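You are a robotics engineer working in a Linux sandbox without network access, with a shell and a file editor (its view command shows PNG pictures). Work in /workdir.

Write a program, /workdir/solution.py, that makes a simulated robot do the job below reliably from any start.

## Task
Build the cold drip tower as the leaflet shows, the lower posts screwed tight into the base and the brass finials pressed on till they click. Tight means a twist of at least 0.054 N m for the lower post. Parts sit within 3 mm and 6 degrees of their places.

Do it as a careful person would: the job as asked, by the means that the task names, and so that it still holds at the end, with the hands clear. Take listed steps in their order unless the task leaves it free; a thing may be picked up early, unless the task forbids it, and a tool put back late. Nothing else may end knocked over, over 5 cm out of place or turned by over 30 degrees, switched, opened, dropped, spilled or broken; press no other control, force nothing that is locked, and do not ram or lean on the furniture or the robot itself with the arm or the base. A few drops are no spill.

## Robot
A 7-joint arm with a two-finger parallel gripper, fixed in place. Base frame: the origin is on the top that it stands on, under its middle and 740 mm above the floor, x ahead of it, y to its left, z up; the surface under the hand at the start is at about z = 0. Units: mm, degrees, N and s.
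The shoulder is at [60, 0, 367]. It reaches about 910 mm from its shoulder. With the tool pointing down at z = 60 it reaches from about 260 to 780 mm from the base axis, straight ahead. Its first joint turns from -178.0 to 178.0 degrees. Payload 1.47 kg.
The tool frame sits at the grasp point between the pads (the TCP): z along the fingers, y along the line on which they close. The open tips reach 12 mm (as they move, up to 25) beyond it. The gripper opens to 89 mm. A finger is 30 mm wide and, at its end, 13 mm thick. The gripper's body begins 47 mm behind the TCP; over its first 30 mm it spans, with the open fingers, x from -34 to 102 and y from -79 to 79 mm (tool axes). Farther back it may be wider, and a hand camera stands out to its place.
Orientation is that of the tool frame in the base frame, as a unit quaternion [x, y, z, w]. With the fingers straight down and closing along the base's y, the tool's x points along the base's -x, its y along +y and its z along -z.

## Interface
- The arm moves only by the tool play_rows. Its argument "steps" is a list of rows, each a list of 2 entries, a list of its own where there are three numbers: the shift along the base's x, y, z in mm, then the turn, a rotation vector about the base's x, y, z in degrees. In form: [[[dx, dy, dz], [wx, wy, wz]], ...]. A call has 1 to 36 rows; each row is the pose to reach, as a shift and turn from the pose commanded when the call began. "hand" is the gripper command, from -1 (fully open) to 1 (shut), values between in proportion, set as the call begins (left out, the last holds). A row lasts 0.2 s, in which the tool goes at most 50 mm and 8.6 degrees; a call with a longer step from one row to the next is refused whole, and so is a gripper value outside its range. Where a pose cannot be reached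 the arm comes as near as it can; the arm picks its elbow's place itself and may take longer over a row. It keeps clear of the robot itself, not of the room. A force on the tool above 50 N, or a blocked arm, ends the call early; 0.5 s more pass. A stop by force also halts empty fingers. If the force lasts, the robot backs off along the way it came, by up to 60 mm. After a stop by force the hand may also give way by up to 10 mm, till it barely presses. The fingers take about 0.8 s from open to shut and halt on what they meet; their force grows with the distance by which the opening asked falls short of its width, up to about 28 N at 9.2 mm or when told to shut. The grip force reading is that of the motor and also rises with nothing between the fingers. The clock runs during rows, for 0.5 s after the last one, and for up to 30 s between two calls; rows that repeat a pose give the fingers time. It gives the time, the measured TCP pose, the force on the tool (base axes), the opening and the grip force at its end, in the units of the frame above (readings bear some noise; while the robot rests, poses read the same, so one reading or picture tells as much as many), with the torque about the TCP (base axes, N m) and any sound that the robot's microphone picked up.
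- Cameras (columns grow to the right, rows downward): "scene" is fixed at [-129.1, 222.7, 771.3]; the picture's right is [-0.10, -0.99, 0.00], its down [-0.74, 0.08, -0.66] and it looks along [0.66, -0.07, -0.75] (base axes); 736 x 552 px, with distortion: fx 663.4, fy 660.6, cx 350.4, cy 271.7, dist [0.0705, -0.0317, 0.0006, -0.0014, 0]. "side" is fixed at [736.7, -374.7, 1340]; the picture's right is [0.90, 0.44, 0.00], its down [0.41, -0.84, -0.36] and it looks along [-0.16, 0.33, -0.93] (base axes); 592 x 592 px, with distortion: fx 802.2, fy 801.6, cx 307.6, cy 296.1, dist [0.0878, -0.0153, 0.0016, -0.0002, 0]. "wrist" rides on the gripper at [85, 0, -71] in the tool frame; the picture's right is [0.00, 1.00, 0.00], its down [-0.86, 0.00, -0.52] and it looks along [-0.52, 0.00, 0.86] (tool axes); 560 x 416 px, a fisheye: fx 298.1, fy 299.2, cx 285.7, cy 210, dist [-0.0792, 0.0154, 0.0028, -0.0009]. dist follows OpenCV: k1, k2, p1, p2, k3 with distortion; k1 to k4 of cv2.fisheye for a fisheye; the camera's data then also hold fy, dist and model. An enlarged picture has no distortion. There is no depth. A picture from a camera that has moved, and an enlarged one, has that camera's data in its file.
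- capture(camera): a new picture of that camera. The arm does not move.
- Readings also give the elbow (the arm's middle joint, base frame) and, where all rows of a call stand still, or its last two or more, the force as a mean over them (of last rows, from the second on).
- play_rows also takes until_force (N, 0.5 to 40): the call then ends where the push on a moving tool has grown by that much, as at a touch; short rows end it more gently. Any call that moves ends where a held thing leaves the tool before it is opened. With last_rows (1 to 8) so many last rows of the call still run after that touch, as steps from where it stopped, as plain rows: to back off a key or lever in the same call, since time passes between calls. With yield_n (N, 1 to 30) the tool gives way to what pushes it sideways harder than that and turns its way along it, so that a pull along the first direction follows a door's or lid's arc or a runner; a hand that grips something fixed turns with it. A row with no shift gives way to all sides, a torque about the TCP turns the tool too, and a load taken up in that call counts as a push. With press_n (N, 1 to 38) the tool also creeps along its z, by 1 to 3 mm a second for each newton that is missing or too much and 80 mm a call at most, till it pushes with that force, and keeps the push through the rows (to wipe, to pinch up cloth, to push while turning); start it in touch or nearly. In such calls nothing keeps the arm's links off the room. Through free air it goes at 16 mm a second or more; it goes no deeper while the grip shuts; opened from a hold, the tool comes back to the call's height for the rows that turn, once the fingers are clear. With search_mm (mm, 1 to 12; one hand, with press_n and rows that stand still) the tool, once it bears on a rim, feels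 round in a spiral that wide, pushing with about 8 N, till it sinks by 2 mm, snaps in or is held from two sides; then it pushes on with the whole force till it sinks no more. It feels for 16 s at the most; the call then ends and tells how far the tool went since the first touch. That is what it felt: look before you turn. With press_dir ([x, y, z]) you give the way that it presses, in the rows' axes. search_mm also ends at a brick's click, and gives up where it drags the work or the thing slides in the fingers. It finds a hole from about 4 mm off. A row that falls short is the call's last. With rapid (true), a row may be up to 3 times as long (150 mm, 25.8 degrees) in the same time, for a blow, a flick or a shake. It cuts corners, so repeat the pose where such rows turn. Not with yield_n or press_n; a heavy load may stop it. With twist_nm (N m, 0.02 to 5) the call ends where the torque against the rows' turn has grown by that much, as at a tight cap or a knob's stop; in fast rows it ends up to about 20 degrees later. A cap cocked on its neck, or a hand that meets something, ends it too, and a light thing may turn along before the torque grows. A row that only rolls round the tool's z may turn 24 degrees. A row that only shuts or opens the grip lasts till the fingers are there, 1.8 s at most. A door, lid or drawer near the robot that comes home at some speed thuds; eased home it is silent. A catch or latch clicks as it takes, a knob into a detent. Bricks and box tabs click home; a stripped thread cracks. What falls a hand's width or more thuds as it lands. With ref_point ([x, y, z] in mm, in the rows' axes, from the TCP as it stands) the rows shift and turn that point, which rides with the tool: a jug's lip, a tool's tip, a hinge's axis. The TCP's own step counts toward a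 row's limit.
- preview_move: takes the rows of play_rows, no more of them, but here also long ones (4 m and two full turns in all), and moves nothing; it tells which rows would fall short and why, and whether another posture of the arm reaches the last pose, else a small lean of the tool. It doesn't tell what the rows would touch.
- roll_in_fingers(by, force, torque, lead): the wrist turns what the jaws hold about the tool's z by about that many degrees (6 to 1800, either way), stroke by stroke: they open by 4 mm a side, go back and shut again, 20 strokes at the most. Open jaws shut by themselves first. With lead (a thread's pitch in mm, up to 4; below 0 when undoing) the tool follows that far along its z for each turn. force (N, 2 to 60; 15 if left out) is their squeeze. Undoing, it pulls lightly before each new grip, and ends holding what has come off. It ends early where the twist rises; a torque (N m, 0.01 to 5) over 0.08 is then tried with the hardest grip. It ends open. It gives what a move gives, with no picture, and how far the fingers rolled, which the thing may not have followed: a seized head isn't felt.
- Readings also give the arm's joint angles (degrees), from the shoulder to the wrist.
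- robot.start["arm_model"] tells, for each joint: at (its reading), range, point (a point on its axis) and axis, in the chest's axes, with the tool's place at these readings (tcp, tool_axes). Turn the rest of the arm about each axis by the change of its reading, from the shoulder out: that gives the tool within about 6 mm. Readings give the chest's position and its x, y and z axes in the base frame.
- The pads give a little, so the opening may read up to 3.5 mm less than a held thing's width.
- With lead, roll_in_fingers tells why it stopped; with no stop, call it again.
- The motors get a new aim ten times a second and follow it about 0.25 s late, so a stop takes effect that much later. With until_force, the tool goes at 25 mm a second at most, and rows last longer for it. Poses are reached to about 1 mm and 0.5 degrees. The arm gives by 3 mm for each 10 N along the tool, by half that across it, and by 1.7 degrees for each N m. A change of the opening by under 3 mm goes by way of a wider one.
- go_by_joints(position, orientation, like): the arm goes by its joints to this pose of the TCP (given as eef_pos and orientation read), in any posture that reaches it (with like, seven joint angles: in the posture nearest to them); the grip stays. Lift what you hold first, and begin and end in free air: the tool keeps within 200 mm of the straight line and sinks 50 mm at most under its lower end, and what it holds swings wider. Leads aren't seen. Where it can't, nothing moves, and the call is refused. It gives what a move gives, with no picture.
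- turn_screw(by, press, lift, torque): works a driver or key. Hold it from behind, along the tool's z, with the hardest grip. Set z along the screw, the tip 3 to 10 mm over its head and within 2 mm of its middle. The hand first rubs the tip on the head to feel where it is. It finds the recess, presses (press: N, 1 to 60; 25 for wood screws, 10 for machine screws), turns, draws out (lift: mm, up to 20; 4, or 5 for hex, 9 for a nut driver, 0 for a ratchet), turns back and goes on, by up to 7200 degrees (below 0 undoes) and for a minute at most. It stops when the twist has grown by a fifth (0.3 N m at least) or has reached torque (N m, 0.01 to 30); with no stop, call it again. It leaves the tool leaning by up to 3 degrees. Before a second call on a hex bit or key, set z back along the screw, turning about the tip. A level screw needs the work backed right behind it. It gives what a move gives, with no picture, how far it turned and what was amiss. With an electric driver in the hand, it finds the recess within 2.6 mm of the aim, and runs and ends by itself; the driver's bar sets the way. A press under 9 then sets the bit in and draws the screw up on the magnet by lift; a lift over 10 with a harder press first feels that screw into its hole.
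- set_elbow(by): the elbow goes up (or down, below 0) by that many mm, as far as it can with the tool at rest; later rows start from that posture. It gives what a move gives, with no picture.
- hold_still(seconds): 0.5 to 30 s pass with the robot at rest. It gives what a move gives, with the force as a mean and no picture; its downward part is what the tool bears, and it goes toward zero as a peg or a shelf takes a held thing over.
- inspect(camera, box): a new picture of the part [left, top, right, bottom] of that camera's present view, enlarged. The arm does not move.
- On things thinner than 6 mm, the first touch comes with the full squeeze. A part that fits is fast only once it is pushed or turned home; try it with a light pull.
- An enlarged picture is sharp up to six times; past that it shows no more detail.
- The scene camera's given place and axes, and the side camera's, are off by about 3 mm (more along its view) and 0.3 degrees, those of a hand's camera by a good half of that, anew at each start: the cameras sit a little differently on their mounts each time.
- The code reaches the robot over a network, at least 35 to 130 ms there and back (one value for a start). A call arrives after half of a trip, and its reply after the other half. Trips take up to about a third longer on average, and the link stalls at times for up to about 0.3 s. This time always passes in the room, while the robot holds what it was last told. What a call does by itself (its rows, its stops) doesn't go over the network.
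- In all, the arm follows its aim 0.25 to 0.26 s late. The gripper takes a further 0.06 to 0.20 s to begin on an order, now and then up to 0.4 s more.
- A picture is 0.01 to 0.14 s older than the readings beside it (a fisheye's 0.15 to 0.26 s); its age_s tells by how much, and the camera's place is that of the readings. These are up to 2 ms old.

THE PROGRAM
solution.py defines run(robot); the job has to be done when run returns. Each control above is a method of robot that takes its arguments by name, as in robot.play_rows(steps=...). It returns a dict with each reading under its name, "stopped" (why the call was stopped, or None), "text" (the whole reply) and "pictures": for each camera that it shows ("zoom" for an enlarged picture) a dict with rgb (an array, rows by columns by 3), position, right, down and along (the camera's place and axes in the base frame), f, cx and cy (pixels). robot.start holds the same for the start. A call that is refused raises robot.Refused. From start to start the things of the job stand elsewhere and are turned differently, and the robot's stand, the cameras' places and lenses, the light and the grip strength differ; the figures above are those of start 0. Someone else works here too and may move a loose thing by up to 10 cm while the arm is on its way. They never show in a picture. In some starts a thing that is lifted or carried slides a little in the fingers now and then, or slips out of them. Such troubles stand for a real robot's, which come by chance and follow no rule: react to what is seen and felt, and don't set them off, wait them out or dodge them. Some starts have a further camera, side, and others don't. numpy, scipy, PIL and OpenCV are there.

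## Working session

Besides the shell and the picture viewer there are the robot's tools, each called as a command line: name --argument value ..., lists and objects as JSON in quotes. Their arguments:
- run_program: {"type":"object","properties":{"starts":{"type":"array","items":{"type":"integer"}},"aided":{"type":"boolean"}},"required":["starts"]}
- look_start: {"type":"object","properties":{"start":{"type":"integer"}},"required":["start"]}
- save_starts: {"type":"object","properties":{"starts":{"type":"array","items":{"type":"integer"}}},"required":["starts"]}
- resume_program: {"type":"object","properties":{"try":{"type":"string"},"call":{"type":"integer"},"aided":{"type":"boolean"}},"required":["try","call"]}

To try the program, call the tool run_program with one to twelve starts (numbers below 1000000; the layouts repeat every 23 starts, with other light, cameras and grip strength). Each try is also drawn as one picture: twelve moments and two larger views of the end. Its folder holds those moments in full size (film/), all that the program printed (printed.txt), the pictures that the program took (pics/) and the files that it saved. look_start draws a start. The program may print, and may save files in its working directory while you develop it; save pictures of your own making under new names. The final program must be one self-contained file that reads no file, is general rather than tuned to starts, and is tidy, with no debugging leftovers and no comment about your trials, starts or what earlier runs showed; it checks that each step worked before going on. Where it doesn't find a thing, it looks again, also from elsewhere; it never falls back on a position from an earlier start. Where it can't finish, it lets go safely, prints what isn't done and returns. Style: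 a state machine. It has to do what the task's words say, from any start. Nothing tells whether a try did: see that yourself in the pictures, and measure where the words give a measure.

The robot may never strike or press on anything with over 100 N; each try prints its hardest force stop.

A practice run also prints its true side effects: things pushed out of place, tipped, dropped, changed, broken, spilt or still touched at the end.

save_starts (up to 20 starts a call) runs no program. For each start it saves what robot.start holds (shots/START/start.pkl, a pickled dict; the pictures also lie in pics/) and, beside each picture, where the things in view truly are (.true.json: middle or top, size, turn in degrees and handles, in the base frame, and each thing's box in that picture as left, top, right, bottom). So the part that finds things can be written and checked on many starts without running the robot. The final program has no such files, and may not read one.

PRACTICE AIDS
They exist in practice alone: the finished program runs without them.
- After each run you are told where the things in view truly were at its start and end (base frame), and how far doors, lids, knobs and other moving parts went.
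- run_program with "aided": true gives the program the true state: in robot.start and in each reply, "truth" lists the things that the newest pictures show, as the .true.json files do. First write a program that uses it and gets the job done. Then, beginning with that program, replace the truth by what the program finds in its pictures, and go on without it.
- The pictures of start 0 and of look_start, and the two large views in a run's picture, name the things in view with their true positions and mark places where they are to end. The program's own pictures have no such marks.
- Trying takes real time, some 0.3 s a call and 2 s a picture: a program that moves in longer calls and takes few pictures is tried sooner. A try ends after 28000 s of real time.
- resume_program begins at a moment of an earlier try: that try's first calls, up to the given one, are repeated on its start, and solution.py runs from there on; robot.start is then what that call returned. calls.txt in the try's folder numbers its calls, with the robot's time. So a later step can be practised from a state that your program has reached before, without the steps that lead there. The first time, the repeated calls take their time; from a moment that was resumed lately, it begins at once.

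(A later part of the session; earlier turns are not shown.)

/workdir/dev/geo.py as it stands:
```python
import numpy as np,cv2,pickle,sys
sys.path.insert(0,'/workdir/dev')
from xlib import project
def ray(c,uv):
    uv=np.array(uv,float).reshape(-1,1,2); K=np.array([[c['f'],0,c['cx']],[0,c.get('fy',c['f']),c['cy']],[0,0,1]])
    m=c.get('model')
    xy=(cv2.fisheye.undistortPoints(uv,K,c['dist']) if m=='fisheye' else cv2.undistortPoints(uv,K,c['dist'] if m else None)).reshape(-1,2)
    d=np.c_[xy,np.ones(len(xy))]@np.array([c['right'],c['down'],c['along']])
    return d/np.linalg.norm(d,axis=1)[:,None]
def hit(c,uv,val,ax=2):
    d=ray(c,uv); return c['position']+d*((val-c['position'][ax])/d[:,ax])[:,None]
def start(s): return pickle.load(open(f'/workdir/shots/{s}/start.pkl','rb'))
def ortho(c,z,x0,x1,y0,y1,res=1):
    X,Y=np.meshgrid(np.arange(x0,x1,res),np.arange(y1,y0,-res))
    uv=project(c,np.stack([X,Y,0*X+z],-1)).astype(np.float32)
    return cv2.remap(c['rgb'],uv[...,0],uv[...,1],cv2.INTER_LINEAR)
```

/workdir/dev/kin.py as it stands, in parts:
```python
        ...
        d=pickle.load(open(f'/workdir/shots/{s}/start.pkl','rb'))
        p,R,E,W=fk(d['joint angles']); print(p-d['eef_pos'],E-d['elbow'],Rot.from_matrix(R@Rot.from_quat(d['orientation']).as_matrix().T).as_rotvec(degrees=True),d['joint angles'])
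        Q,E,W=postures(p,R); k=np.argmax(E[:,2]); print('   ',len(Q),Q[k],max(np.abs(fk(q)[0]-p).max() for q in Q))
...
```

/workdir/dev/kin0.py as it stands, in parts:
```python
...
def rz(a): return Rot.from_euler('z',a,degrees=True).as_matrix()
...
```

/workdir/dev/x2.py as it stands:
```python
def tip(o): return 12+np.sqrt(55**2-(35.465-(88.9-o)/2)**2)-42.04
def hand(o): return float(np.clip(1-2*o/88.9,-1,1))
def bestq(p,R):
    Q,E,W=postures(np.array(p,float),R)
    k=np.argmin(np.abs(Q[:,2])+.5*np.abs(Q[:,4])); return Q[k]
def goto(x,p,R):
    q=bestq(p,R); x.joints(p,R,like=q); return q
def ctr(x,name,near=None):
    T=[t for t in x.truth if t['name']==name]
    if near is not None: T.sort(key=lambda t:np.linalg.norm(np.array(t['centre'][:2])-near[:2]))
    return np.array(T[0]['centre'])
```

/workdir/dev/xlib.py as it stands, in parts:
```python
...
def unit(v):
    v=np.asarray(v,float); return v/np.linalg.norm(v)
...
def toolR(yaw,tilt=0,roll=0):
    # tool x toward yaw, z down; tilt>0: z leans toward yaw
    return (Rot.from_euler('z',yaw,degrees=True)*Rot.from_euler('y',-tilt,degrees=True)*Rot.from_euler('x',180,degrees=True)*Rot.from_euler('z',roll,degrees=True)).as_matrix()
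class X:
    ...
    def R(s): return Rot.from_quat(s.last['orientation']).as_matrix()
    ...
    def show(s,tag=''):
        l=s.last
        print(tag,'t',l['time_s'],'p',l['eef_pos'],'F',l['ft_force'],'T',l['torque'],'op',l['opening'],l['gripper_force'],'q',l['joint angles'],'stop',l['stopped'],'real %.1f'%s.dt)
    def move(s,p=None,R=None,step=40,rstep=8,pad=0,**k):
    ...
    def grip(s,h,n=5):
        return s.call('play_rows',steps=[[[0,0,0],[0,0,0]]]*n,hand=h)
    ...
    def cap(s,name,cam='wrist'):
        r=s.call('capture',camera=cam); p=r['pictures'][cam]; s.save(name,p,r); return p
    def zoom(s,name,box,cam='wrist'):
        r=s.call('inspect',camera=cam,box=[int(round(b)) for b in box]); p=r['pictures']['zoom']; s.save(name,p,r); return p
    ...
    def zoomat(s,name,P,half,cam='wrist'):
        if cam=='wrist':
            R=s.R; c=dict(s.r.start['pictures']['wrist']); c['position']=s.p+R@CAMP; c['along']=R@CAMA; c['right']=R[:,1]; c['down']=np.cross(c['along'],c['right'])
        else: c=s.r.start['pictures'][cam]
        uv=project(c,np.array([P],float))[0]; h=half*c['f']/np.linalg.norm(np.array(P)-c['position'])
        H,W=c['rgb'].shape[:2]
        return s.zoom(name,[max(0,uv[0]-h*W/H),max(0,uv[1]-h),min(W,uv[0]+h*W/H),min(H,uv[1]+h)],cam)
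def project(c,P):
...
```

View /workdir/tmp/m.png

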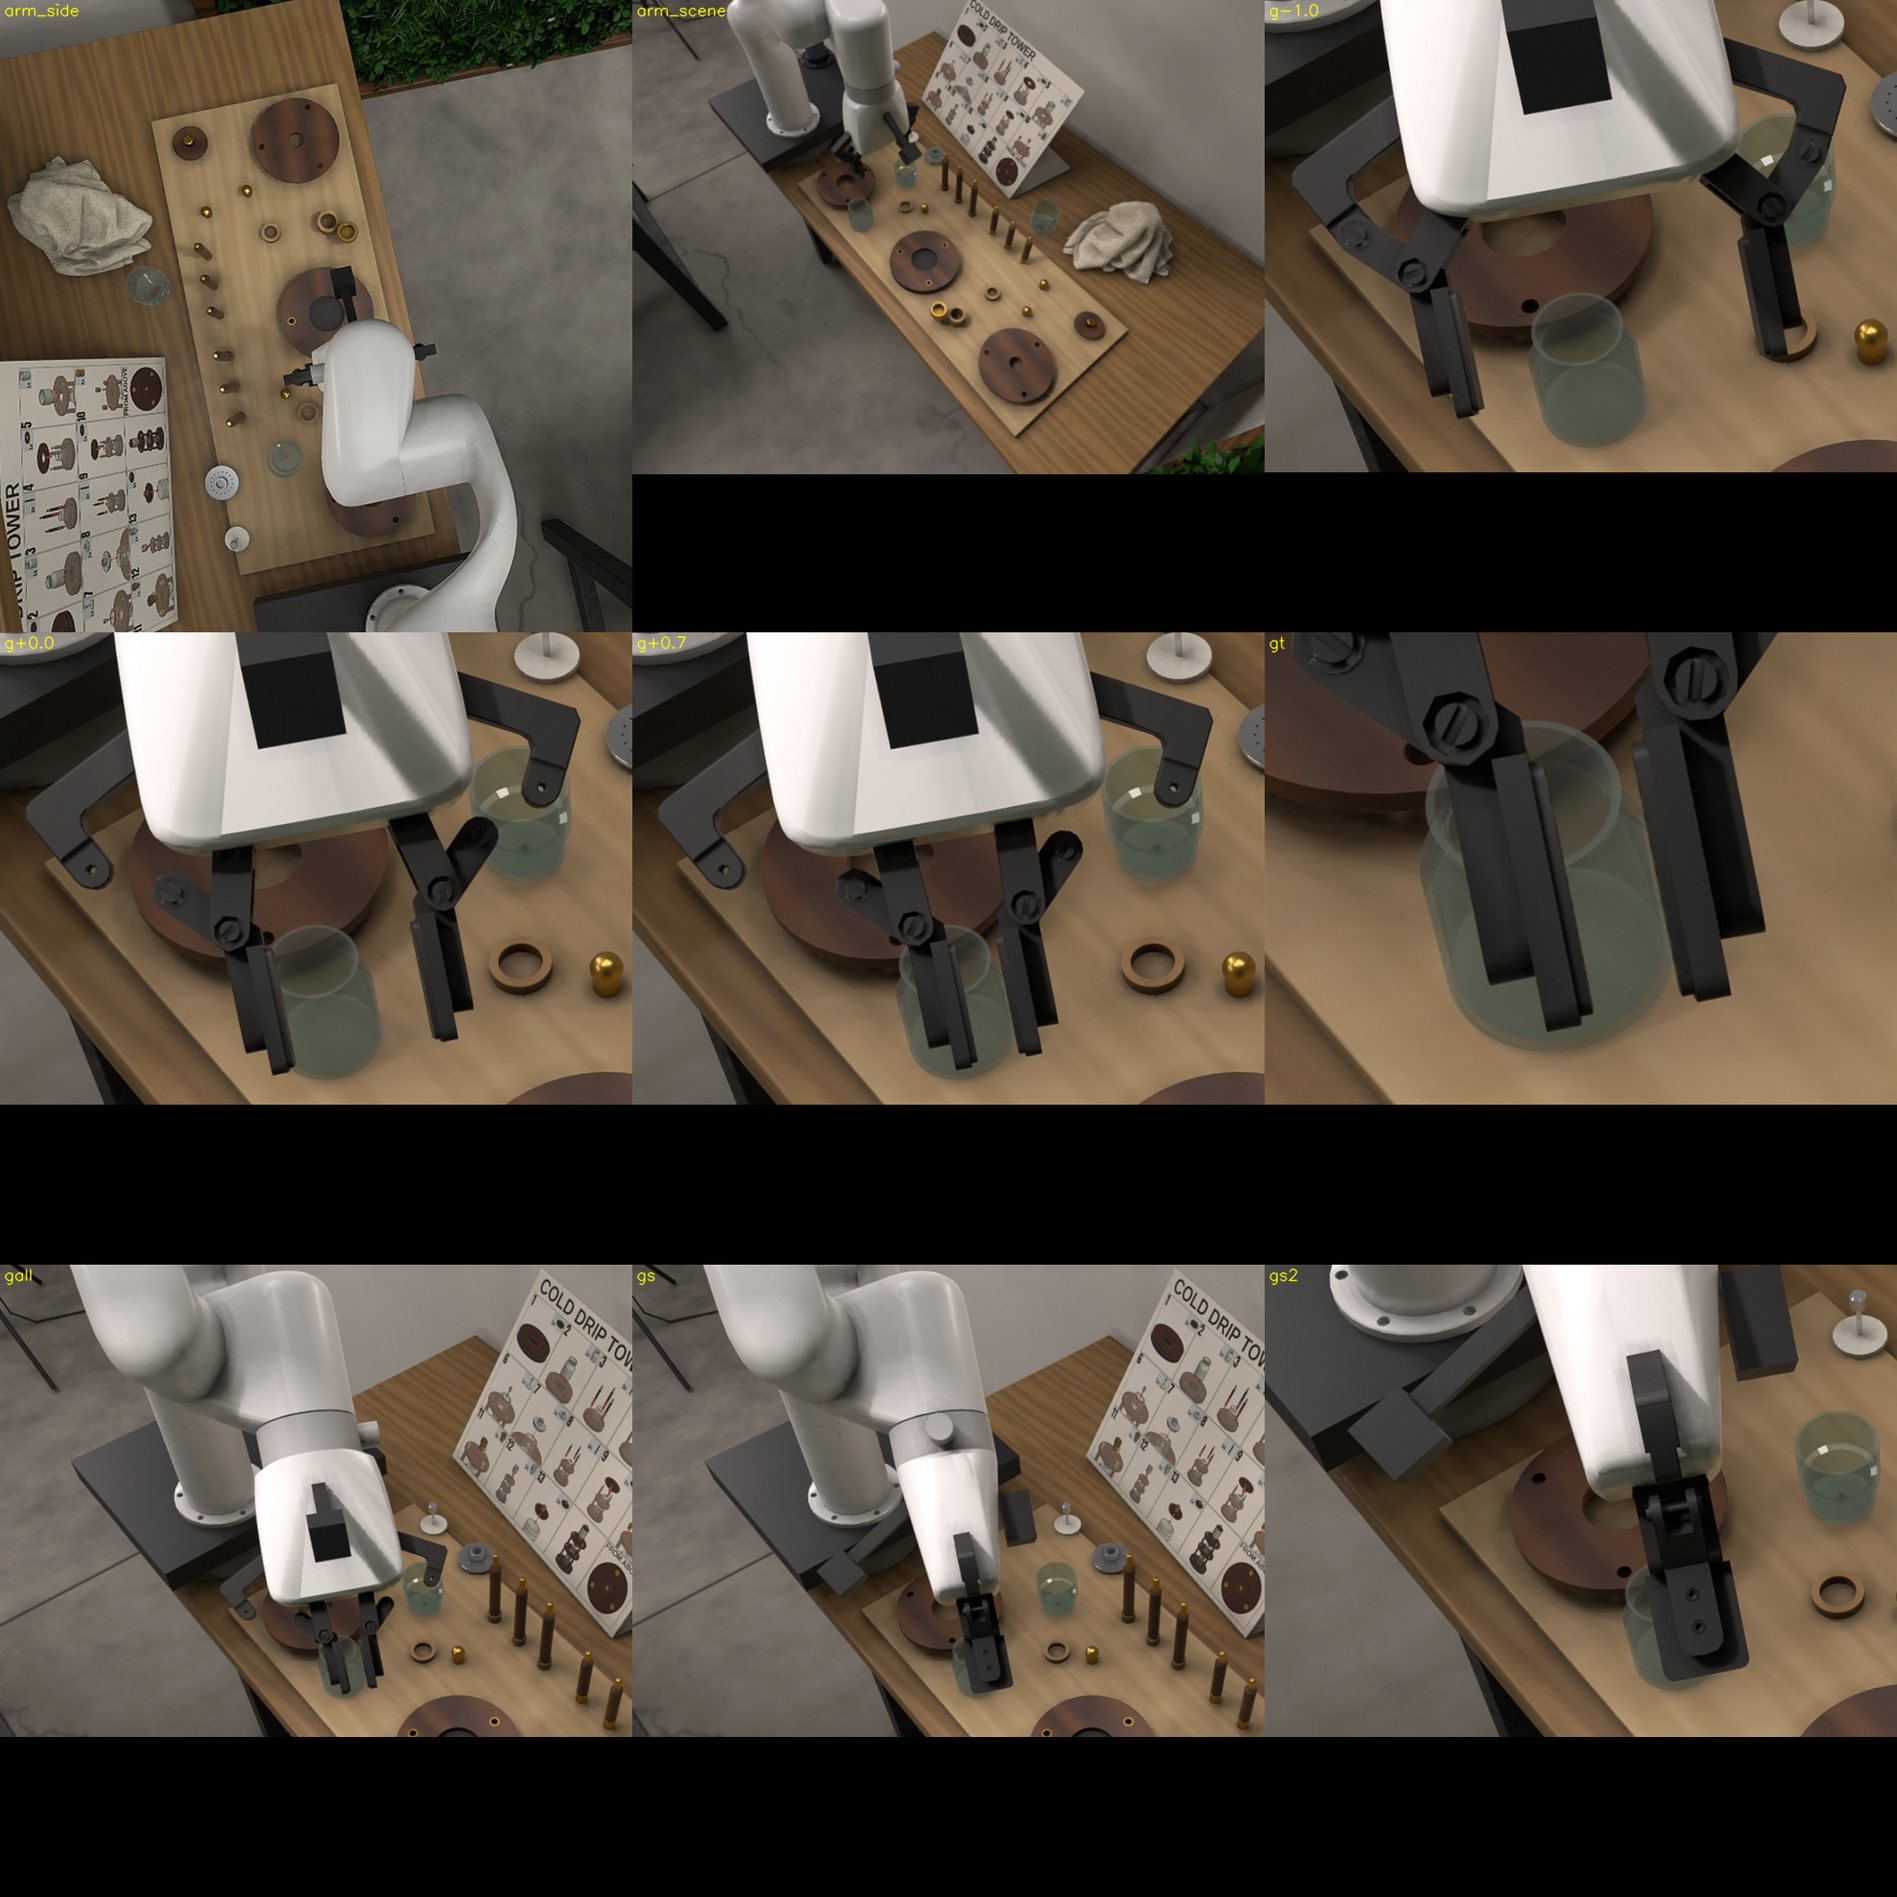

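```bash
cd /workdir; cat >> dev/geo.py <<'E'
from scipy.spatial.transform import Rotation as Rot
def load(f): return pickle.load(open(f,'rb'))
def pose(d): return np.array(d['state']['eef_pos']),Rot.from_quat(d['state']['orientation']).as_matrix()
def rect(c,o,a,b,ra,rb,k,grid=10,gamma=1):
    A,B=np.meshgrid(np.arange(ra[0],ra[1],1/k),np.arange(rb[0],rb[1],1/k))
    uv=project(c,o+A[...,None]*a+B[...,None]*b).astype(np.float32)
    im=cv2.remap(c['rgb'][...,::-1],uv[...,0],uv[...,1],cv2.INTER_CUBIC)
    im=(255*(im/255.)**gamma).astype(np.uint8)
    if grid:
        ov=im.copy()
        for v in range(int(np.ceil(ra[0]/grid))*grid,int(ra[1]),grid):
            x=int(round((v-ra[0])*k)); cv2.line(ov,(x,0),(x,9999),(255,255,0),1); cv2.putText(im,str(v),(x+1,10),0,.35,(0,255,255),1,cv2.LINE_AA);cv2.putText(ov,str(v),(x+1,10),0,.35,(0,255,255),1,cv2.LINE_AA)
        for v in range(int(np.ceil(rb[0]/grid))*grid,int(rb[1]),grid):
            y=int(round((v-rb[0])*k)); cv2.line(ov,(0,y),(9999,y),(255,255,0),1); cv2.putText(im,str(v),(0,y-1),0,.35,(0,255,255),1,cv2.LINE_AA);cv2.putText(ov,str(v),(0,y-1),0,.35,(0,255,255),1,cv2.LINE_AA)
        im=cv2.addWeighted(im,.7,ov,.3,0)
    return im
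def tile(ims,cols,f='/workdir/tmp/m.png'):
    H=max(i.shape[0] for i in ims); W=max(i.shape[1] for i in ims)
    ims=[cv2.copyMakeBorder(i,0,H-i.shape[0],0,W-i.shape[1],0) for i in ims]
    while len(ims)%cols: ims.append(ims[0]*0)
    cv2.imwrite(f,np.vstack([np.hstack(ims[i:i+cols]) for i in range(0,len(ims),cols)]))
E
python3 - <<'E'
import sys; sys.path.insert(0,'dev')
from geo import *
D='runs/006_start21/'
ims=[]
d=load(D+'g-1.0.pkl'); p,R=pose(d); ims.append(rect(d['pic'],p,R[:,1],R[:,2],(-90,90),(-105,35),4.4,gamma=.6))
d=load(D+'gs2.pkl'); p,R=pose(d); ims.append(rect(d['pic'],p,R[:,0],R[:,2],(-70,115),(-120,35),4,gamma=.6))
d=load(D+'gt.pkl'); p,R=pose(d); ims.append(rect(d['pic'],p,R[:,1],R[:,2],(-40,40),(-32,30),10,grid=5,gamma=.6))
d=load(D+'gall.pkl'); p,R=pose(d); ims.append(rect(d['pic'],p,R[:,1],R[:,2],(-160,200),(-310,-30),2.2,grid=20))
tile(ims,2)
E
```

```text
(no output)
```

View /workdir/tmp/m.png

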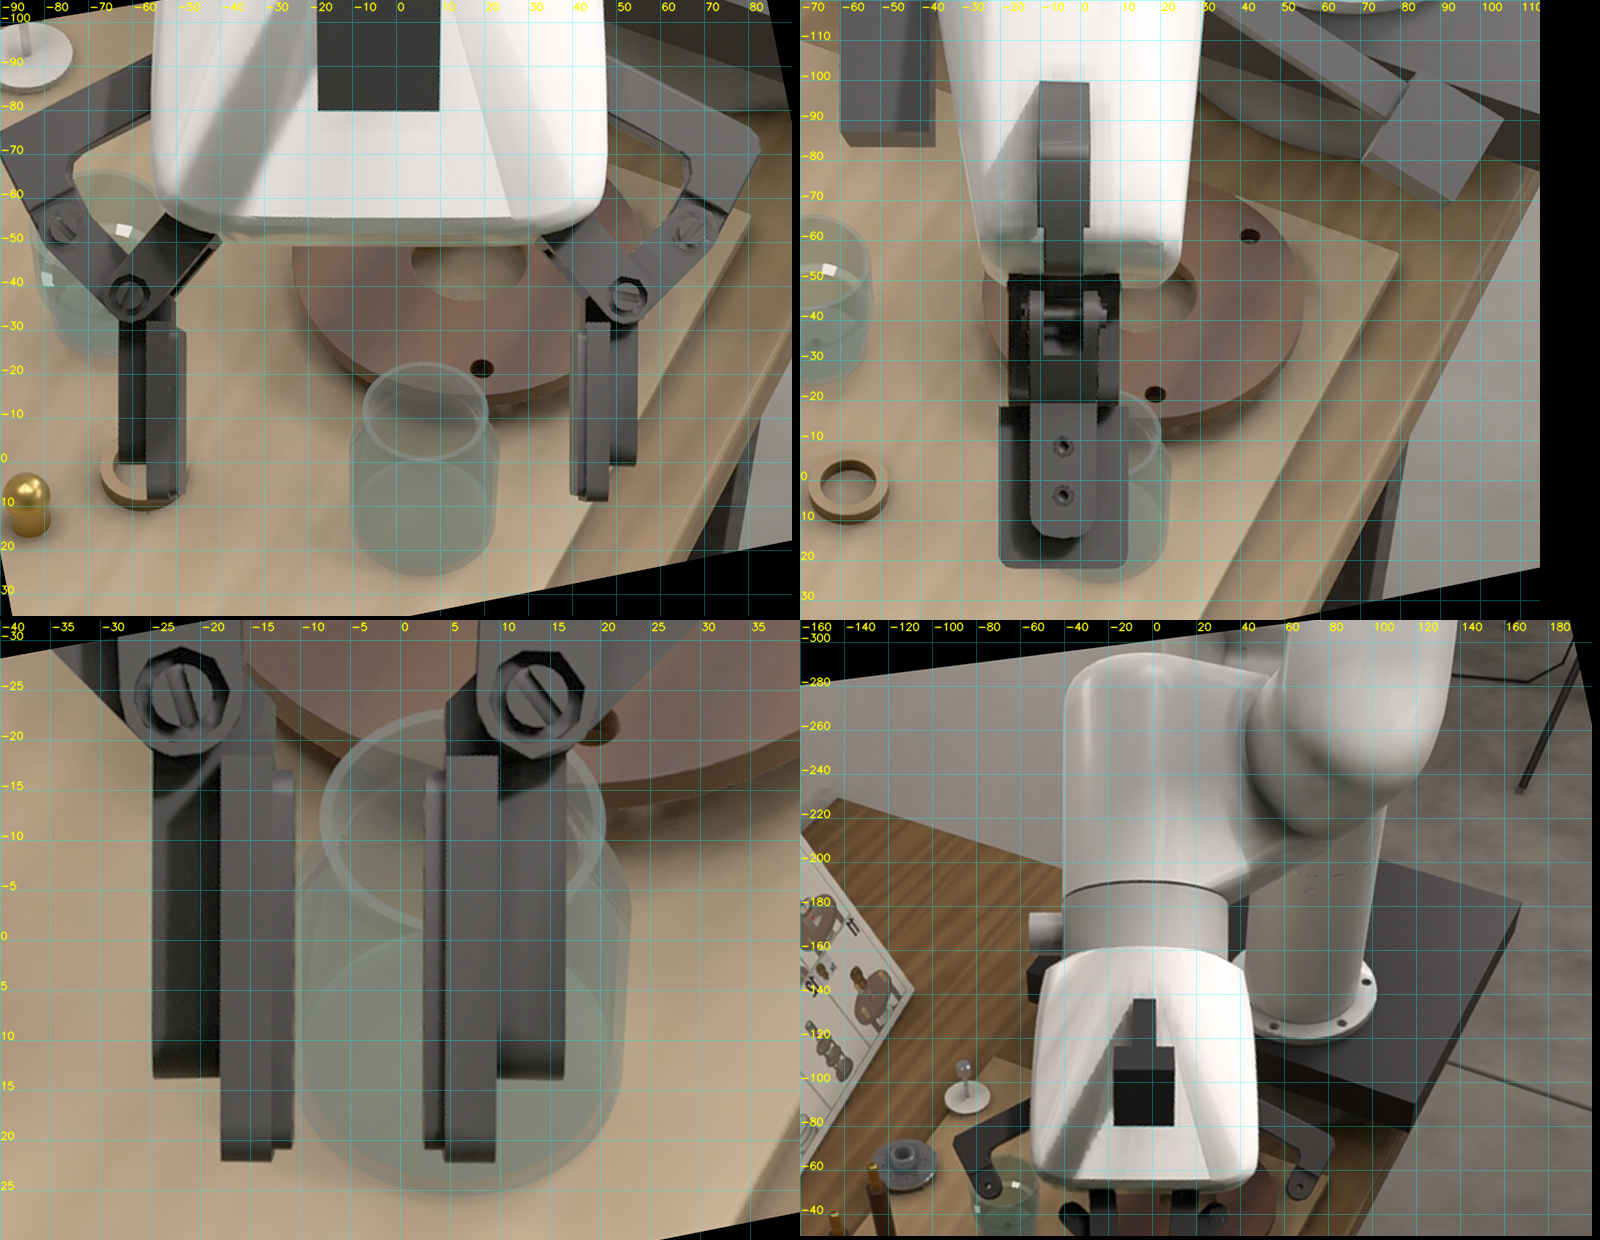

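```bash
cd /workdir; cat > dev/e3.py <<'E'
def run(robot):
    x=X(robot); x.truth=robot.start['truth']
    x.move([420,50,300]); x.show('mid')
    goto(x,[450,0,300],toolR(0,0))
    c=robot.start['pictures']['scene']; P=np.array([600,-120,400.])
    v=unit(c['position']-P); zt=unit(np.array([0,0,-1.])-v*(-v[2]))
    R1=np.array([v,np.cross(zt,v),zt]).T
    R2=R1@rz(-90)
    x.move(P,R1@rz(-165)); x.show('back'); x.zoomat('gb',x.p-100*x.R[:,2],120,'scene'); x.move(P,R2)
    for name,near,w,depth,yaw,half in [('small glass carafe',None,56,26,0,55),('grounds glass',None,54,12,60,50),('ceramic filter',None,10,7,60,35),('drip spreader',None,20,7,0,35),
            ('brass finial',(428,112),18,10,0,25),('lower post',(405,193),15,30,0,80),('upper post',(675,193),15,30,0,70),('brass drip valve',None,34,8,-90,35),('water glass',None,58,12,90,60)]:
        C=ctr(x,name,None if near is None else np.array(near)); top=[t for t in x.truth if t['name']==name][0]['size'][2]/2+C[2]; hh=2*(top-C[2])
        g=np.array([C[0],C[1],top-depth+tip(w)])
        x.move([C[0],C[1],280],toolR(yaw,0),hand=hand(w+14))
        x.move(g+[0,0,15]); x.move(g,toolR(yaw,0),step=8); x.move(g,toolR(yaw,0)); x.grip(1); x.show(name)
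        x.move([C[0],C[1],280]); x.show(' lifted')
        n=name.split()[-1] if not name.endswith(('glass','post')) else name.split()[0]
        x.zoom('h_'+n,[170,170,400,400])
        x.move(P,R2); x.zoomat('s_'+n,x.p+(g[2]-C[2])*x.R[:,2],half,'scene')
        x.move(P,R2@Rot.from_euler('x',35*np.sign(-R2[:,1]@v),degrees=True).as_matrix()); x.zoomat('u_'+n,x.p+(g[2]-C[2])*x.R[:,2],half,'scene'); x.show(' u')
        x.move([C[0],C[1],280],toolR(yaw,0)); x.move(g+[0,0,20],toolR(yaw,0)); x.move(g+[0,0,.3],toolR(yaw,0),step=6); x.show(' back'); x.grip(hand(w+14)); x.move([C[0],C[1],280])
    x.move([500,-100,380],toolR(30,0))
    x.move([500,-100,420],toolR(40,100)); x.show('up'); x.cap('room0'); x.cap('arm2','side')
    x.move([620,-60,560],toolR(40,100)); x.show('up'); x.cap('room1')
E
cat dev/xlib.py dev/kin0.py dev/x2.py dev/e3.py > solution.py
```

```text
(no output)
```

run_program --starts '[21]'

```text
start 21: the program crashed; ended at 0 s after 0 calls; force stops 0; side effects: none; picture: runs/007_start21/film.png
truly, at the start (base frame, mm): upper post middle [575.0, 193.0, 62.0], turned 0.0 degrees; upper post middle [625.0, 193.0, 62.0], turned 0.0 degrees; upper post middle [675.0, 193.0, 62.0], turned 0.0 degrees; wide holed shelf middle [250.0, 11.0, 30.0], turned 0.0 degrees; narrow holed shelf middle [830.0, 11.0, 30.0], turned 0.0 degrees; small glass carafe middle [361.0, -22.0, 46.0], turned 0.0 degrees; grounds glass middle [330.0, 132.0, 44.0], turned -73.0 degrees; ceramic filter middle [218.0, 235.0, 34.0], turned 120.0 degrees; drip spreader middle [310.0, 241.0, 23.0], turned 97.0 degrees; brass drip valve middle [659.0, -38.0, 35.0], turned 106.0 degrees; water glass middle [638.0, 287.0, 43.0], turned -157.0 degrees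; walnut tower lid middle [865.0, 184.0, 27.0], turned -94.0 degrees; lower post middle [405.0, 193.0, 76.0], turned 0.0 degrees; brass finial middle [766.0, 108.0, 24.0], turned -70.0 degrees; lower post middle [455.0, 193.0, 76.0], turned 0.0 degrees; brass finial middle [428.0, 112.0, 24.0], turned -57.0 degrees
truly, at the end (base frame, mm): upper post middle [575.0, 193.0, 62.0], turned 0.0 degrees; upper post middle [625.0, 193.0, 62.0], turned 0.0 degrees; upper post middle [675.0, 193.0, 62.0], turned 0.0 degrees; wide holed shelf middle [250.0, 11.0, 30.0], turned 0.0 degrees; narrow holed shelf middle [830.0, 11.0, 30.0], turned 0.0 degrees; small glass carafe middle [361.0, -22.0, 46.0], turned 0.0 degrees; grounds glass middle [330.0, 132.0, 44.0], turned -73.0 degrees; ceramic filter middle [218.0, 235.0, 34.0], turned 120.0 degrees; drip spreader middle [310.0, 241.0, 23.0], turned 97.0 degrees; brass drip valve middle [659.0, -38.0, 35.0], turned 106.0 degrees; water glass middle [638.0, 287.0, 43.0], turned -157.0 degrees; walnut tower lid middle [865.0, 184.0, 27.0], turned -94.0 degrees; lower post middle [405.0, 193.0, 76.0], turned 0.0 degrees; brass finial middle [766.0, 108.0, 24.0], turned -70.0 degrees; lower post middle [455.0, 193.0, 76.0], turned 0.0 degrees; brass finial middle [428.0, 112.0, 24.0], turned -57.0 degrees
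Traceback (most recent call last):
  File "solution.py", line 114, in run
    x=X(robot); x.truth=robot.start['truth']
                        ~~~~~~~~~~~^^^^^^^^^
KeyError: 'truth'
```

run_program --starts '[21]' --aided true

```text
start 21: the program ran to its end; ended at 251 s after 155 calls; force stops 0; side effects: none; picture: runs/008_start21/film.png
truly, at the start (base frame, mm): upper post middle [575.0, 193.0, 62.0], turned 0.0 degrees; upper post middle [625.0, 193.0, 62.0], turned 0.0 degrees; upper post middle [675.0, 193.0, 62.0], turned 0.0 degrees; wide holed shelf middle [250.0, 11.0, 30.0], turned 0.0 degrees; narrow holed shelf middle [830.0, 11.0, 30.0], turned 0.0 degrees; small glass carafe middle [361.0, -22.0, 46.0], turned 0.0 degrees; grounds glass middle [330.0, 132.0, 44.0], turned -73.0 degrees; ceramic filter middle [218.0, 235.0, 34.0], turned 120.0 degrees; drip spreader middle [310.0, 241.0, 23.0], turned 97.0 degrees; brass drip valve middle [659.0, -38.0, 35.0], turned 106.0 degrees; water glass middle [638.0, 287.0, 43.0], turned -157.0 degrees; walnut tower lid middle [865.0, 184.0, 27.0], turned -94.0 degrees; lower post middle [405.0, 193.0, 76.0], turned 0.0 degrees; brass finial middle [766.0, 108.0, 24.0], turned -70.0 degrees; lower post middle [455.0, 193.0, 76.0], turned 0.0 degrees; brass finial middle [428.0, 112.0, 24.0], turned -57.0 degrees
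truly, at the end (base frame, mm): upper post middle [575.0, 193.0, 62.0], turned 0.0 degrees; upper post middle [625.0, 193.0, 62.0], turned 0.0 degrees; upper post middle [675.0, 193.0, 62.0], turned -4.0 degrees; wide holed shelf middle [250.0, 11.0, 30.0], turned 0.0 degrees; narrow holed shelf middle [830.0, 11.0, 30.0], turned 0.0 degrees; small glass carafe middle [362.0, -23.0, 46.0], turned 0.0 degrees; grounds glass middle [332.0, 132.0, 44.0], turned -70.0 degrees; ceramic filter middle [218.0, 235.0, 34.0], turned 118.0 degrees; drip spreader middle [309.0, 242.0, 23.0], turned 98.0 degrees; brass drip valve middle [658.0, -36.0, 35.0], turned 106.0 degrees; water glass middle [637.0, 286.0, 43.0], turned -158.0 degrees; walnut tower lid middle [865.0, 184.0, 27.0], turned -94.0 degrees; lower post middle [404.0, 193.0, 76.0], turned 0.0 degrees; brass finial middle [766.0, 108.0, 24.0], turned -70.0 degrees; lower post middle [455.0, 193.0, 76.0], turned 0.0 degrees; brass finial middle [467.0, 169.0, 24.0], turned -52.0 degrees
, -0.5, -0.4] T [0.04, 0.02, -0.01] op 14.9 27.7 q [61.9, -22.1, -67.0, 144.5, -153.4, 55.0, 52.9] stop None real 1.8
 back t 155.3 p [404.5, 192.9, 132.8] F [-0.2, -0.4, 4.4] T [0.02, 0.02, 0.0] op 14.9 28.3 q [91.0, 17.3, -58.6, 143.2, 29.5, 31.1, 8.1] stop None real 4.3
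upper post t 166.6 p [674.7, 192.7, 107.7] F [0.2, -0.1, 0.0] T [-0.03, 0.01, 0.01] op 14.8 27.5 q [46.7, 59.6, -43.3, 78.4, 43.3, 59.0, -5.1] stop None real 5.4
 lifted t 168.9 p [676.7, 195.2, 278.5] F [0.1, -0.3, -0.2] T [-0.01, 0.0, 0.0] op 14.8 28.0 q [47.0, 47.7, -49.1, 69.6, 34.8, 77.3, 0.0] stop None real 4.8
 u t 174.2 p [600.4, -120.0, 400.6] F [-0.6, 0.8, 0.0] T [0.01, 0.03, 0.01] op 14.8 27.6 q [66.4, 50.9, -80.3, 148.6, 12.0, -56.2, -45.7] stop None real 2.3
 back t 181.4 p [674.1, 192.6, 108.2] F [-0.5, 0.6, 0.2] T [0.01, -0.02, 0.02] op 14.8 27.7 q [51.9, 64.9, -53.6, 77.7, 54.2, 64.3, -9.2] stop None real 3.4
brass drip valve t 194.1 p [658.3, -38.6, 74.4] F [-0.4, 0.0, -1.0] T [-0.01, -0.02, -0.03] op 34.2 27.5 q [41.8, 70.4, -62.9, 90.3, 68.4, 64.4, 51.5] stop None real 5.1
 lifted t 195.9 p [659.3, -38.3, 280.3] F [-0.1, -0.5, -1.0] T [0.06, -0.02, 0.01] op 34.2 27.4 q [45.0, 55.3, -77.2, 84.2, 53.9, 82.8, 57.4] stop None real 3.1
 u t 202.3 p [599.4, -120.2, 400.8] F [-0.1, -0.2, -1.0] T [0.06, 0.01, 0.02] op 34.2 27.1 q [60.8, 37.3, -70.0, 147.6, 19.1, -59.7, -63.2] stop None real 2.0
 back t 210.9 p [658.1, -37.1, 74.4] F [-1.8, 0.1, 3.6] T [0.0, 0.15, 0.03] op 34.2 27.5 q [41.3, 69.3, -61.5, 90.3, 66.5, 63.3, 51.7] stop None real 2.8
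water glass t 225.6 p [638.4, 287.0, 95.1] F [0.1, -0.5, 0.1] T [0.01, 0.01, 0.01] op 58.0 27.4 q [51.5, 58.4, -36.4, 78.2, 37.8, 55.8, -83.4] stop None real 3.3
 lifted t 227.2 p [637.8, 285.7, 279.0] F [0.6, 0.3, -0.6] T [0.02, -0.01, 0.0] op 58.0 27.9 q [53.0, 45.1, -43.2, 70.4, 30.1, 75.8, -79.0] stop None real 2.2
 u t 232.0 p [599.5, -118.1, 400.6] F [-0.5, 0.0, -1.2] T [0.0, 0.04, 0.0] op 58.0 27.5 q [62.8, 39.3, -72.1, 147.9, 18.6, -58.5, -60.5] stop None real 2.1
 back t 238.7 p [637.1, 285.8, 95.4] F [-0.5, 0.4, 1.1] T [0.01, 0.04, -0.02] op 58.0 27.4 q [53.3, 59.2, -39.1, 78.6, 40.7, 56.5, -84.7] stop None real 1.9
up t 249.0 p [498.2, -101.3, 419.9] F [0.4, 0.1, 0.3] T [0.0, -0.01, -0.02] op 72.1 0.0 q [105.6, 2.0, -152.7, 144.6, 99.5, 96.9, -142.6] stop None real 3.2
up t 250.8 p [619.1, -58.8, 562.1] F [0.7, 0.4, -0.1] T [0.02, -0.02, 0.01] op 72.1 0.1 q [108.6, 4.7, -138.0, 123.4, 111.8, 79.7, -123.0] stop None real 1.6
```

```bash
cd /workdir; d=runs/008_start21; grep -E '^(small|grou|cera|drip|brass|lower| lifted| back)' $d/printed.txt | cut -c1-130 | head -18; python3 - <<'E'
import sys; sys.path.insert(0,'dev')
from geo import *
D='runs/008_start21/'
def go(n,ra,rb,k,g=5):
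    d=load(D+'s_%s.pkl'%n); p,R=pose(d); return rect(d['pic'],p+R@[-4.6,0,-3],R[:,0],R[:,2],ra,rb,k,grid=g,gamma=.8)
tile([go('carafe',(-35,35),(-12,68),8),go('grounds',(-35,35),(0,80),8),go('water',(-35,35),(0,102),7),go('filter',(-25,25),(10,70),11),go('spreader',(-31,31),(5,45),10),go('valve',(-25,25),(10,68),11)],3)
E
```

```text
small glass carafe t 21.3 p [361.5, -21.7, 75.8] F [-0.5, 0.2, 4.3] T [-0.05, 0.03, 0.0] op 55.9 27.7 q [6.2, 8.8, -8.1, 162.3, 8.
 lifted t 23.0 p [359.7, -21.1, 279.5] F [-1.0, 0.3, -1.1] T [0.01, 0.01, 0.0] op 55.9 27.6 q [6.1, -31.5, -9.8, 153.6, -5.8, 57.6
 back t 34.5 p [362.6, -22.9, 80.6] F [-3.3, -3.7, 13.2] T [0.08, 0.12, 0.06] op 54.0 27.7 q [15.3, 8.0, -16.2, 162.0, 15.0, 10.5,
grounds glass t 45.8 p [329.9, 132.6, 84.6] F [0.9, -0.1, 0.1] T [0.02, 0.02, 0.01] op 53.9 27.8 q [39.8, 6.3, -11.9, 162.7, 7.2, 
 lifted t 47.3 p [327.5, 133.1, 279.4] F [-0.8, 0.6, -0.9] T [0.01, 0.03, -0.01] op 53.9 27.8 q [40.3, -32.0, -13.2, 153.5, -8.0, 
 back t 58.5 p [332.1, 132.8, 88.5] F [-3.3, 0.4, 8.4] T [0.03, 0.24, 0.01] op 53.5 27.1 q [46.1, 5.7, -18.0, 162.3, 7.8, 12.7, -3
ceramic filter t 71.4 p [217.0, 234.8, 72.8] F [0.2, 0.7, 0.4] T [-0.03, 0.01, 0.03] op 12.2 28.1 q [53.9, 7.4, 1.8, 166.0, -2.2, 
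 lifted t 73.2 p [217.6, 235.4, 281.6] F [0.6, -0.5, -0.7] T [0.03, 0.01, -0.02] op 12.2 27.3 q [54.4, -35.4, 1.7, 156.1, 1.1, 59.
 back t 85.0 p [217.8, 234.7, 74.7] F [-0.7, 0.7, -0.6] T [-0.02, 0.0, 0.03] op 12.2 28.0 q [60.8, 6.8, -3.8, 166.1, 2.7, 7.0, -5.
drip spreader t 96.2 p [309.3, 241.8, 51.3] F [-0.1, 0.6, 0.8] T [-0.01, -0.02, -0.01] op 19.9 28.0 q [47.1, 19.3, -2.0, 152.4, 4.
 lifted t 97.9 p [309.5, 241.9, 279.5] F [-0.1, 0.2, -0.8] T [-0.01, 0.02, 0.0] op 19.9 27.8 q [47.3, -20.3, -3.1, 145.3, -1.4, 55
 back t 109.2 p [308.6, 242.7, 51.9] F [-0.5, 0.5, -0.1] T [0.01, 0.01, 0.01] op 19.9 27.9 q [55.5, 19.5, -7.6, 152.3, 15.6, 8.6, 
brass finial t 120.0 p [427.6, 111.0, 50.4] F [0.0, -0.2, 0.6] T [0.02, -0.01, 0.02] op 0.0 22.4 q [40.6, 24.7, -18.1, 144.1, 31.5
 lifted t 121.7 p [426.9, 110.7, 280.8] F [0.4, -0.1, -1.1] T [0.0, 0.0, 0.01] op 0.0 22.5 q [54.2, -16.8, -35.8, 139.1, -12.2, 54
 back t 133.0 p [428.1, 113.9, 52.8] F [0.4, -0.3, -0.7] T [0.0, 0.01, 0.0] op 0.0 22.3 q [51.2, 26.6, -27.1, 142.4, 42.1, 18.0, -
lower post t 143.2 p [405.4, 193.1, 132.6] F [-0.6, -0.2, 0.7] T [0.03, 0.0, 0.0] op 14.9 27.9 q [73.7, 11.5, -42.5, 144.4, 17.0, 
 lifted t 144.6 p [405.0, 195.6, 278.5] F [-0.1, 0.0, -1.3] T [0.0, -0.01, -0.02] op 14.9 27.9 q [76.1, -15.2, -44.7, 136.7, -13.1
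 back t 155.3 p [404.5, 192.9, 132.8] F [-0.2, -0.4, 4.4] T [0.02, 0.02, 0.0] op 14.9 28.3 q [91.0, 17.3, -58.6, 143.2, 29.5, 31.1
```

View /workdir/tmp/m.png

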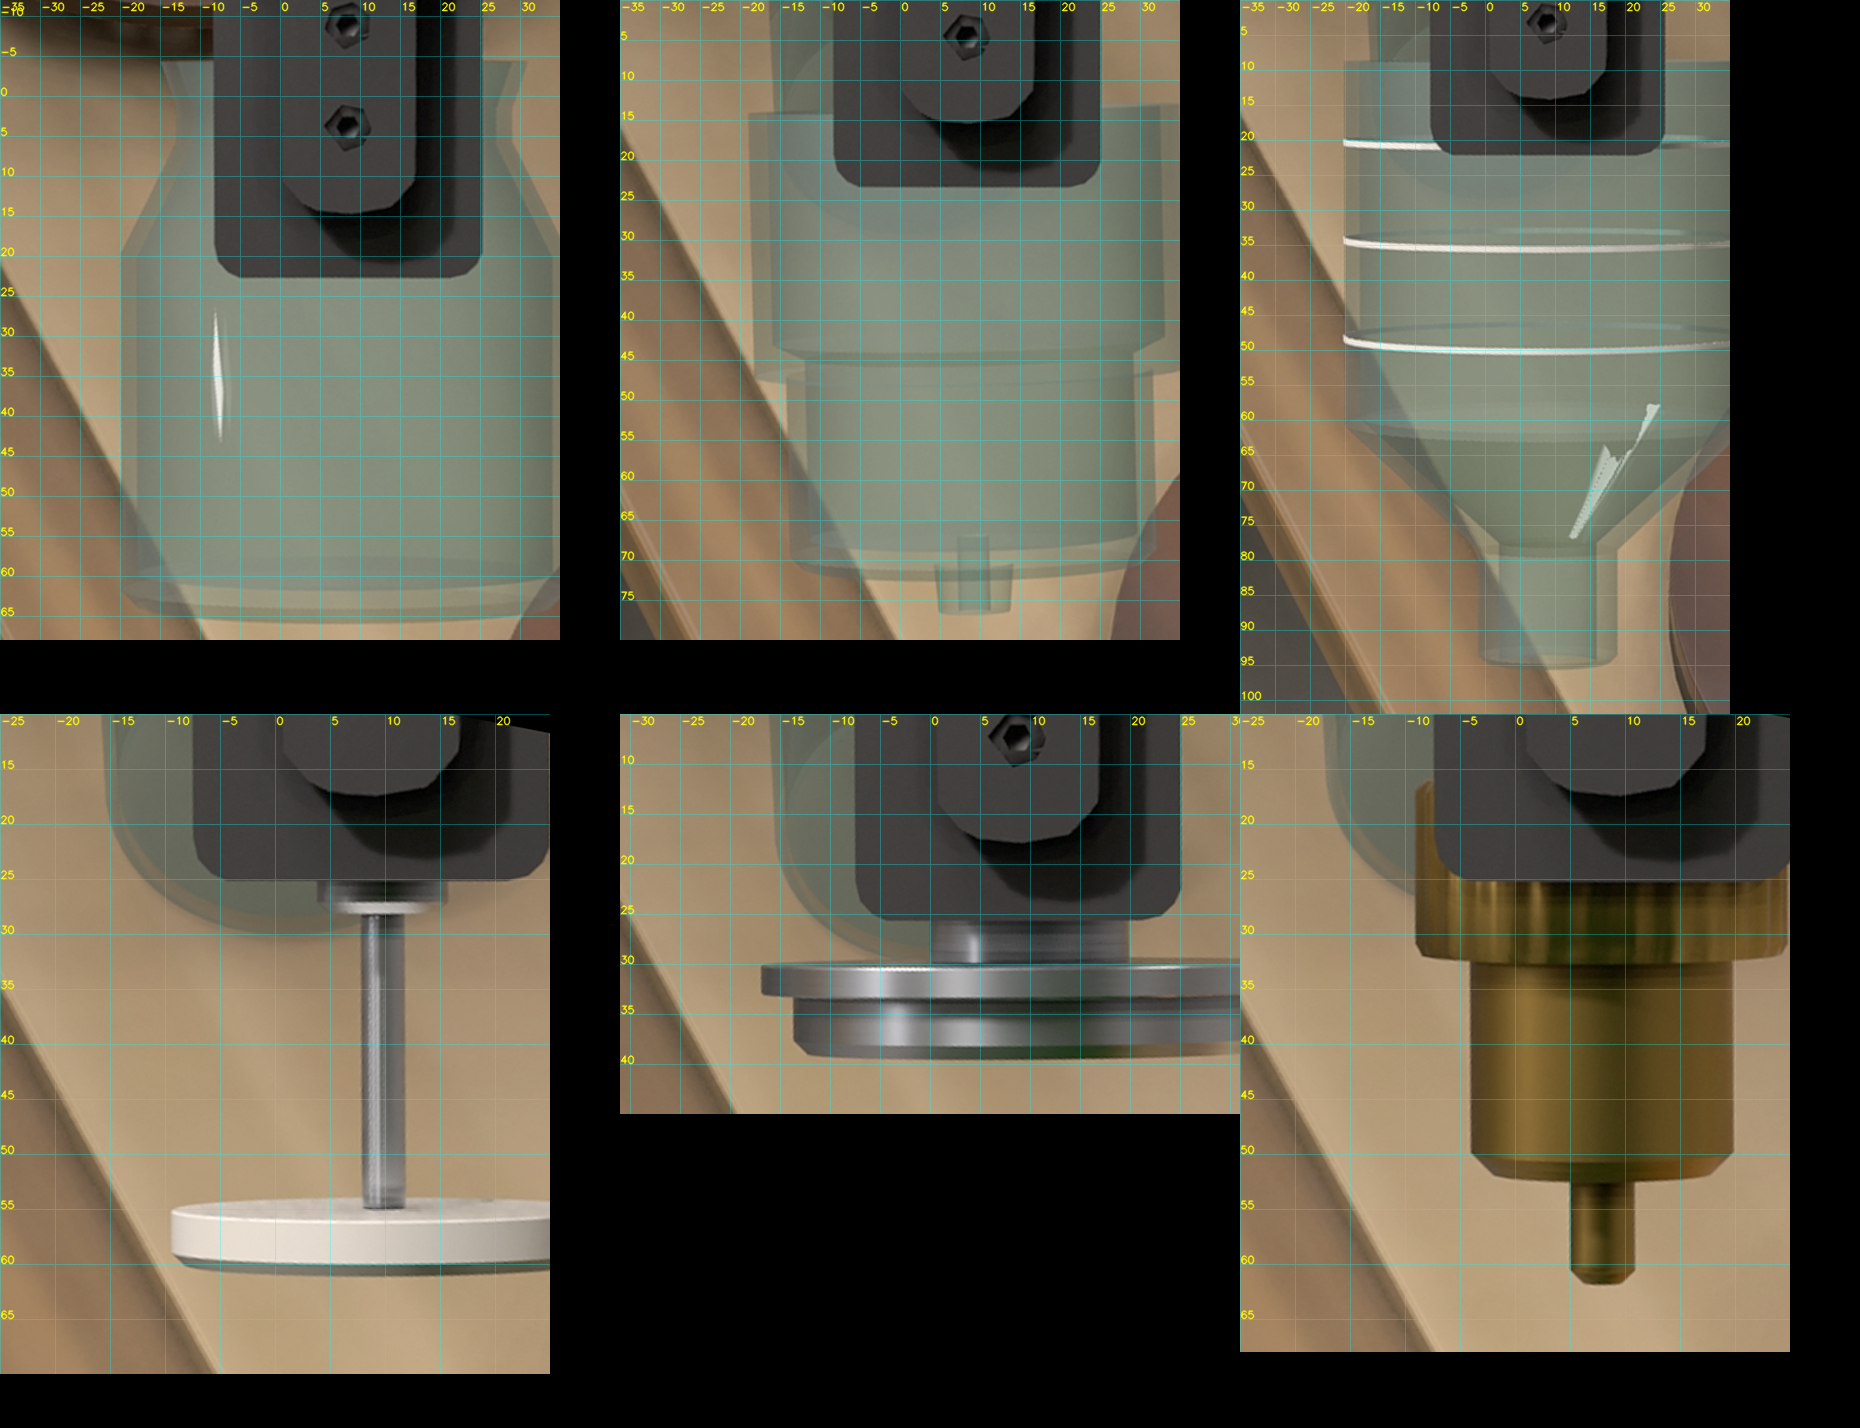

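```bash
cd /workdir; python3 - <<'E'
import sys; sys.path.insert(0,'dev')
from geo import *
D='runs/008_start21/'
def go(n,ra,rb,k,g=5):
    d=load(D+'s_%s.pkl'%n); p,R=pose(d); return rect(d['pic'],p+R@[3.8,0,-3],R[:,0],R[:,2],ra,rb,k,grid=g,gamma=.8)
a=[go('lower',(-15,15),(-10,60),9),go('lower',(-15,15),(55,125),9),go('upper',(-15,15),(-10,60),9),go('upper',(-15,15),(35,105),9)]
tile(a,4,'/workdir/tmp/a.png')
f=lambda n:cv2.resize(cv2.imread(D+n+'.png'),(480,360),interpolation=cv2.INTER_AREA)
tile([f('u_lower'),f('u_upper'),f('u_spreader'),f('u_grounds'),f('u_valve'),f('gb')],2,'/workdir/tmp/b.png')
tile([cv2.imread('/workdir/tmp/a.png'),cv2.imread('/workdir/tmp/b.png')],2)
E
```

```text
(no output)
```

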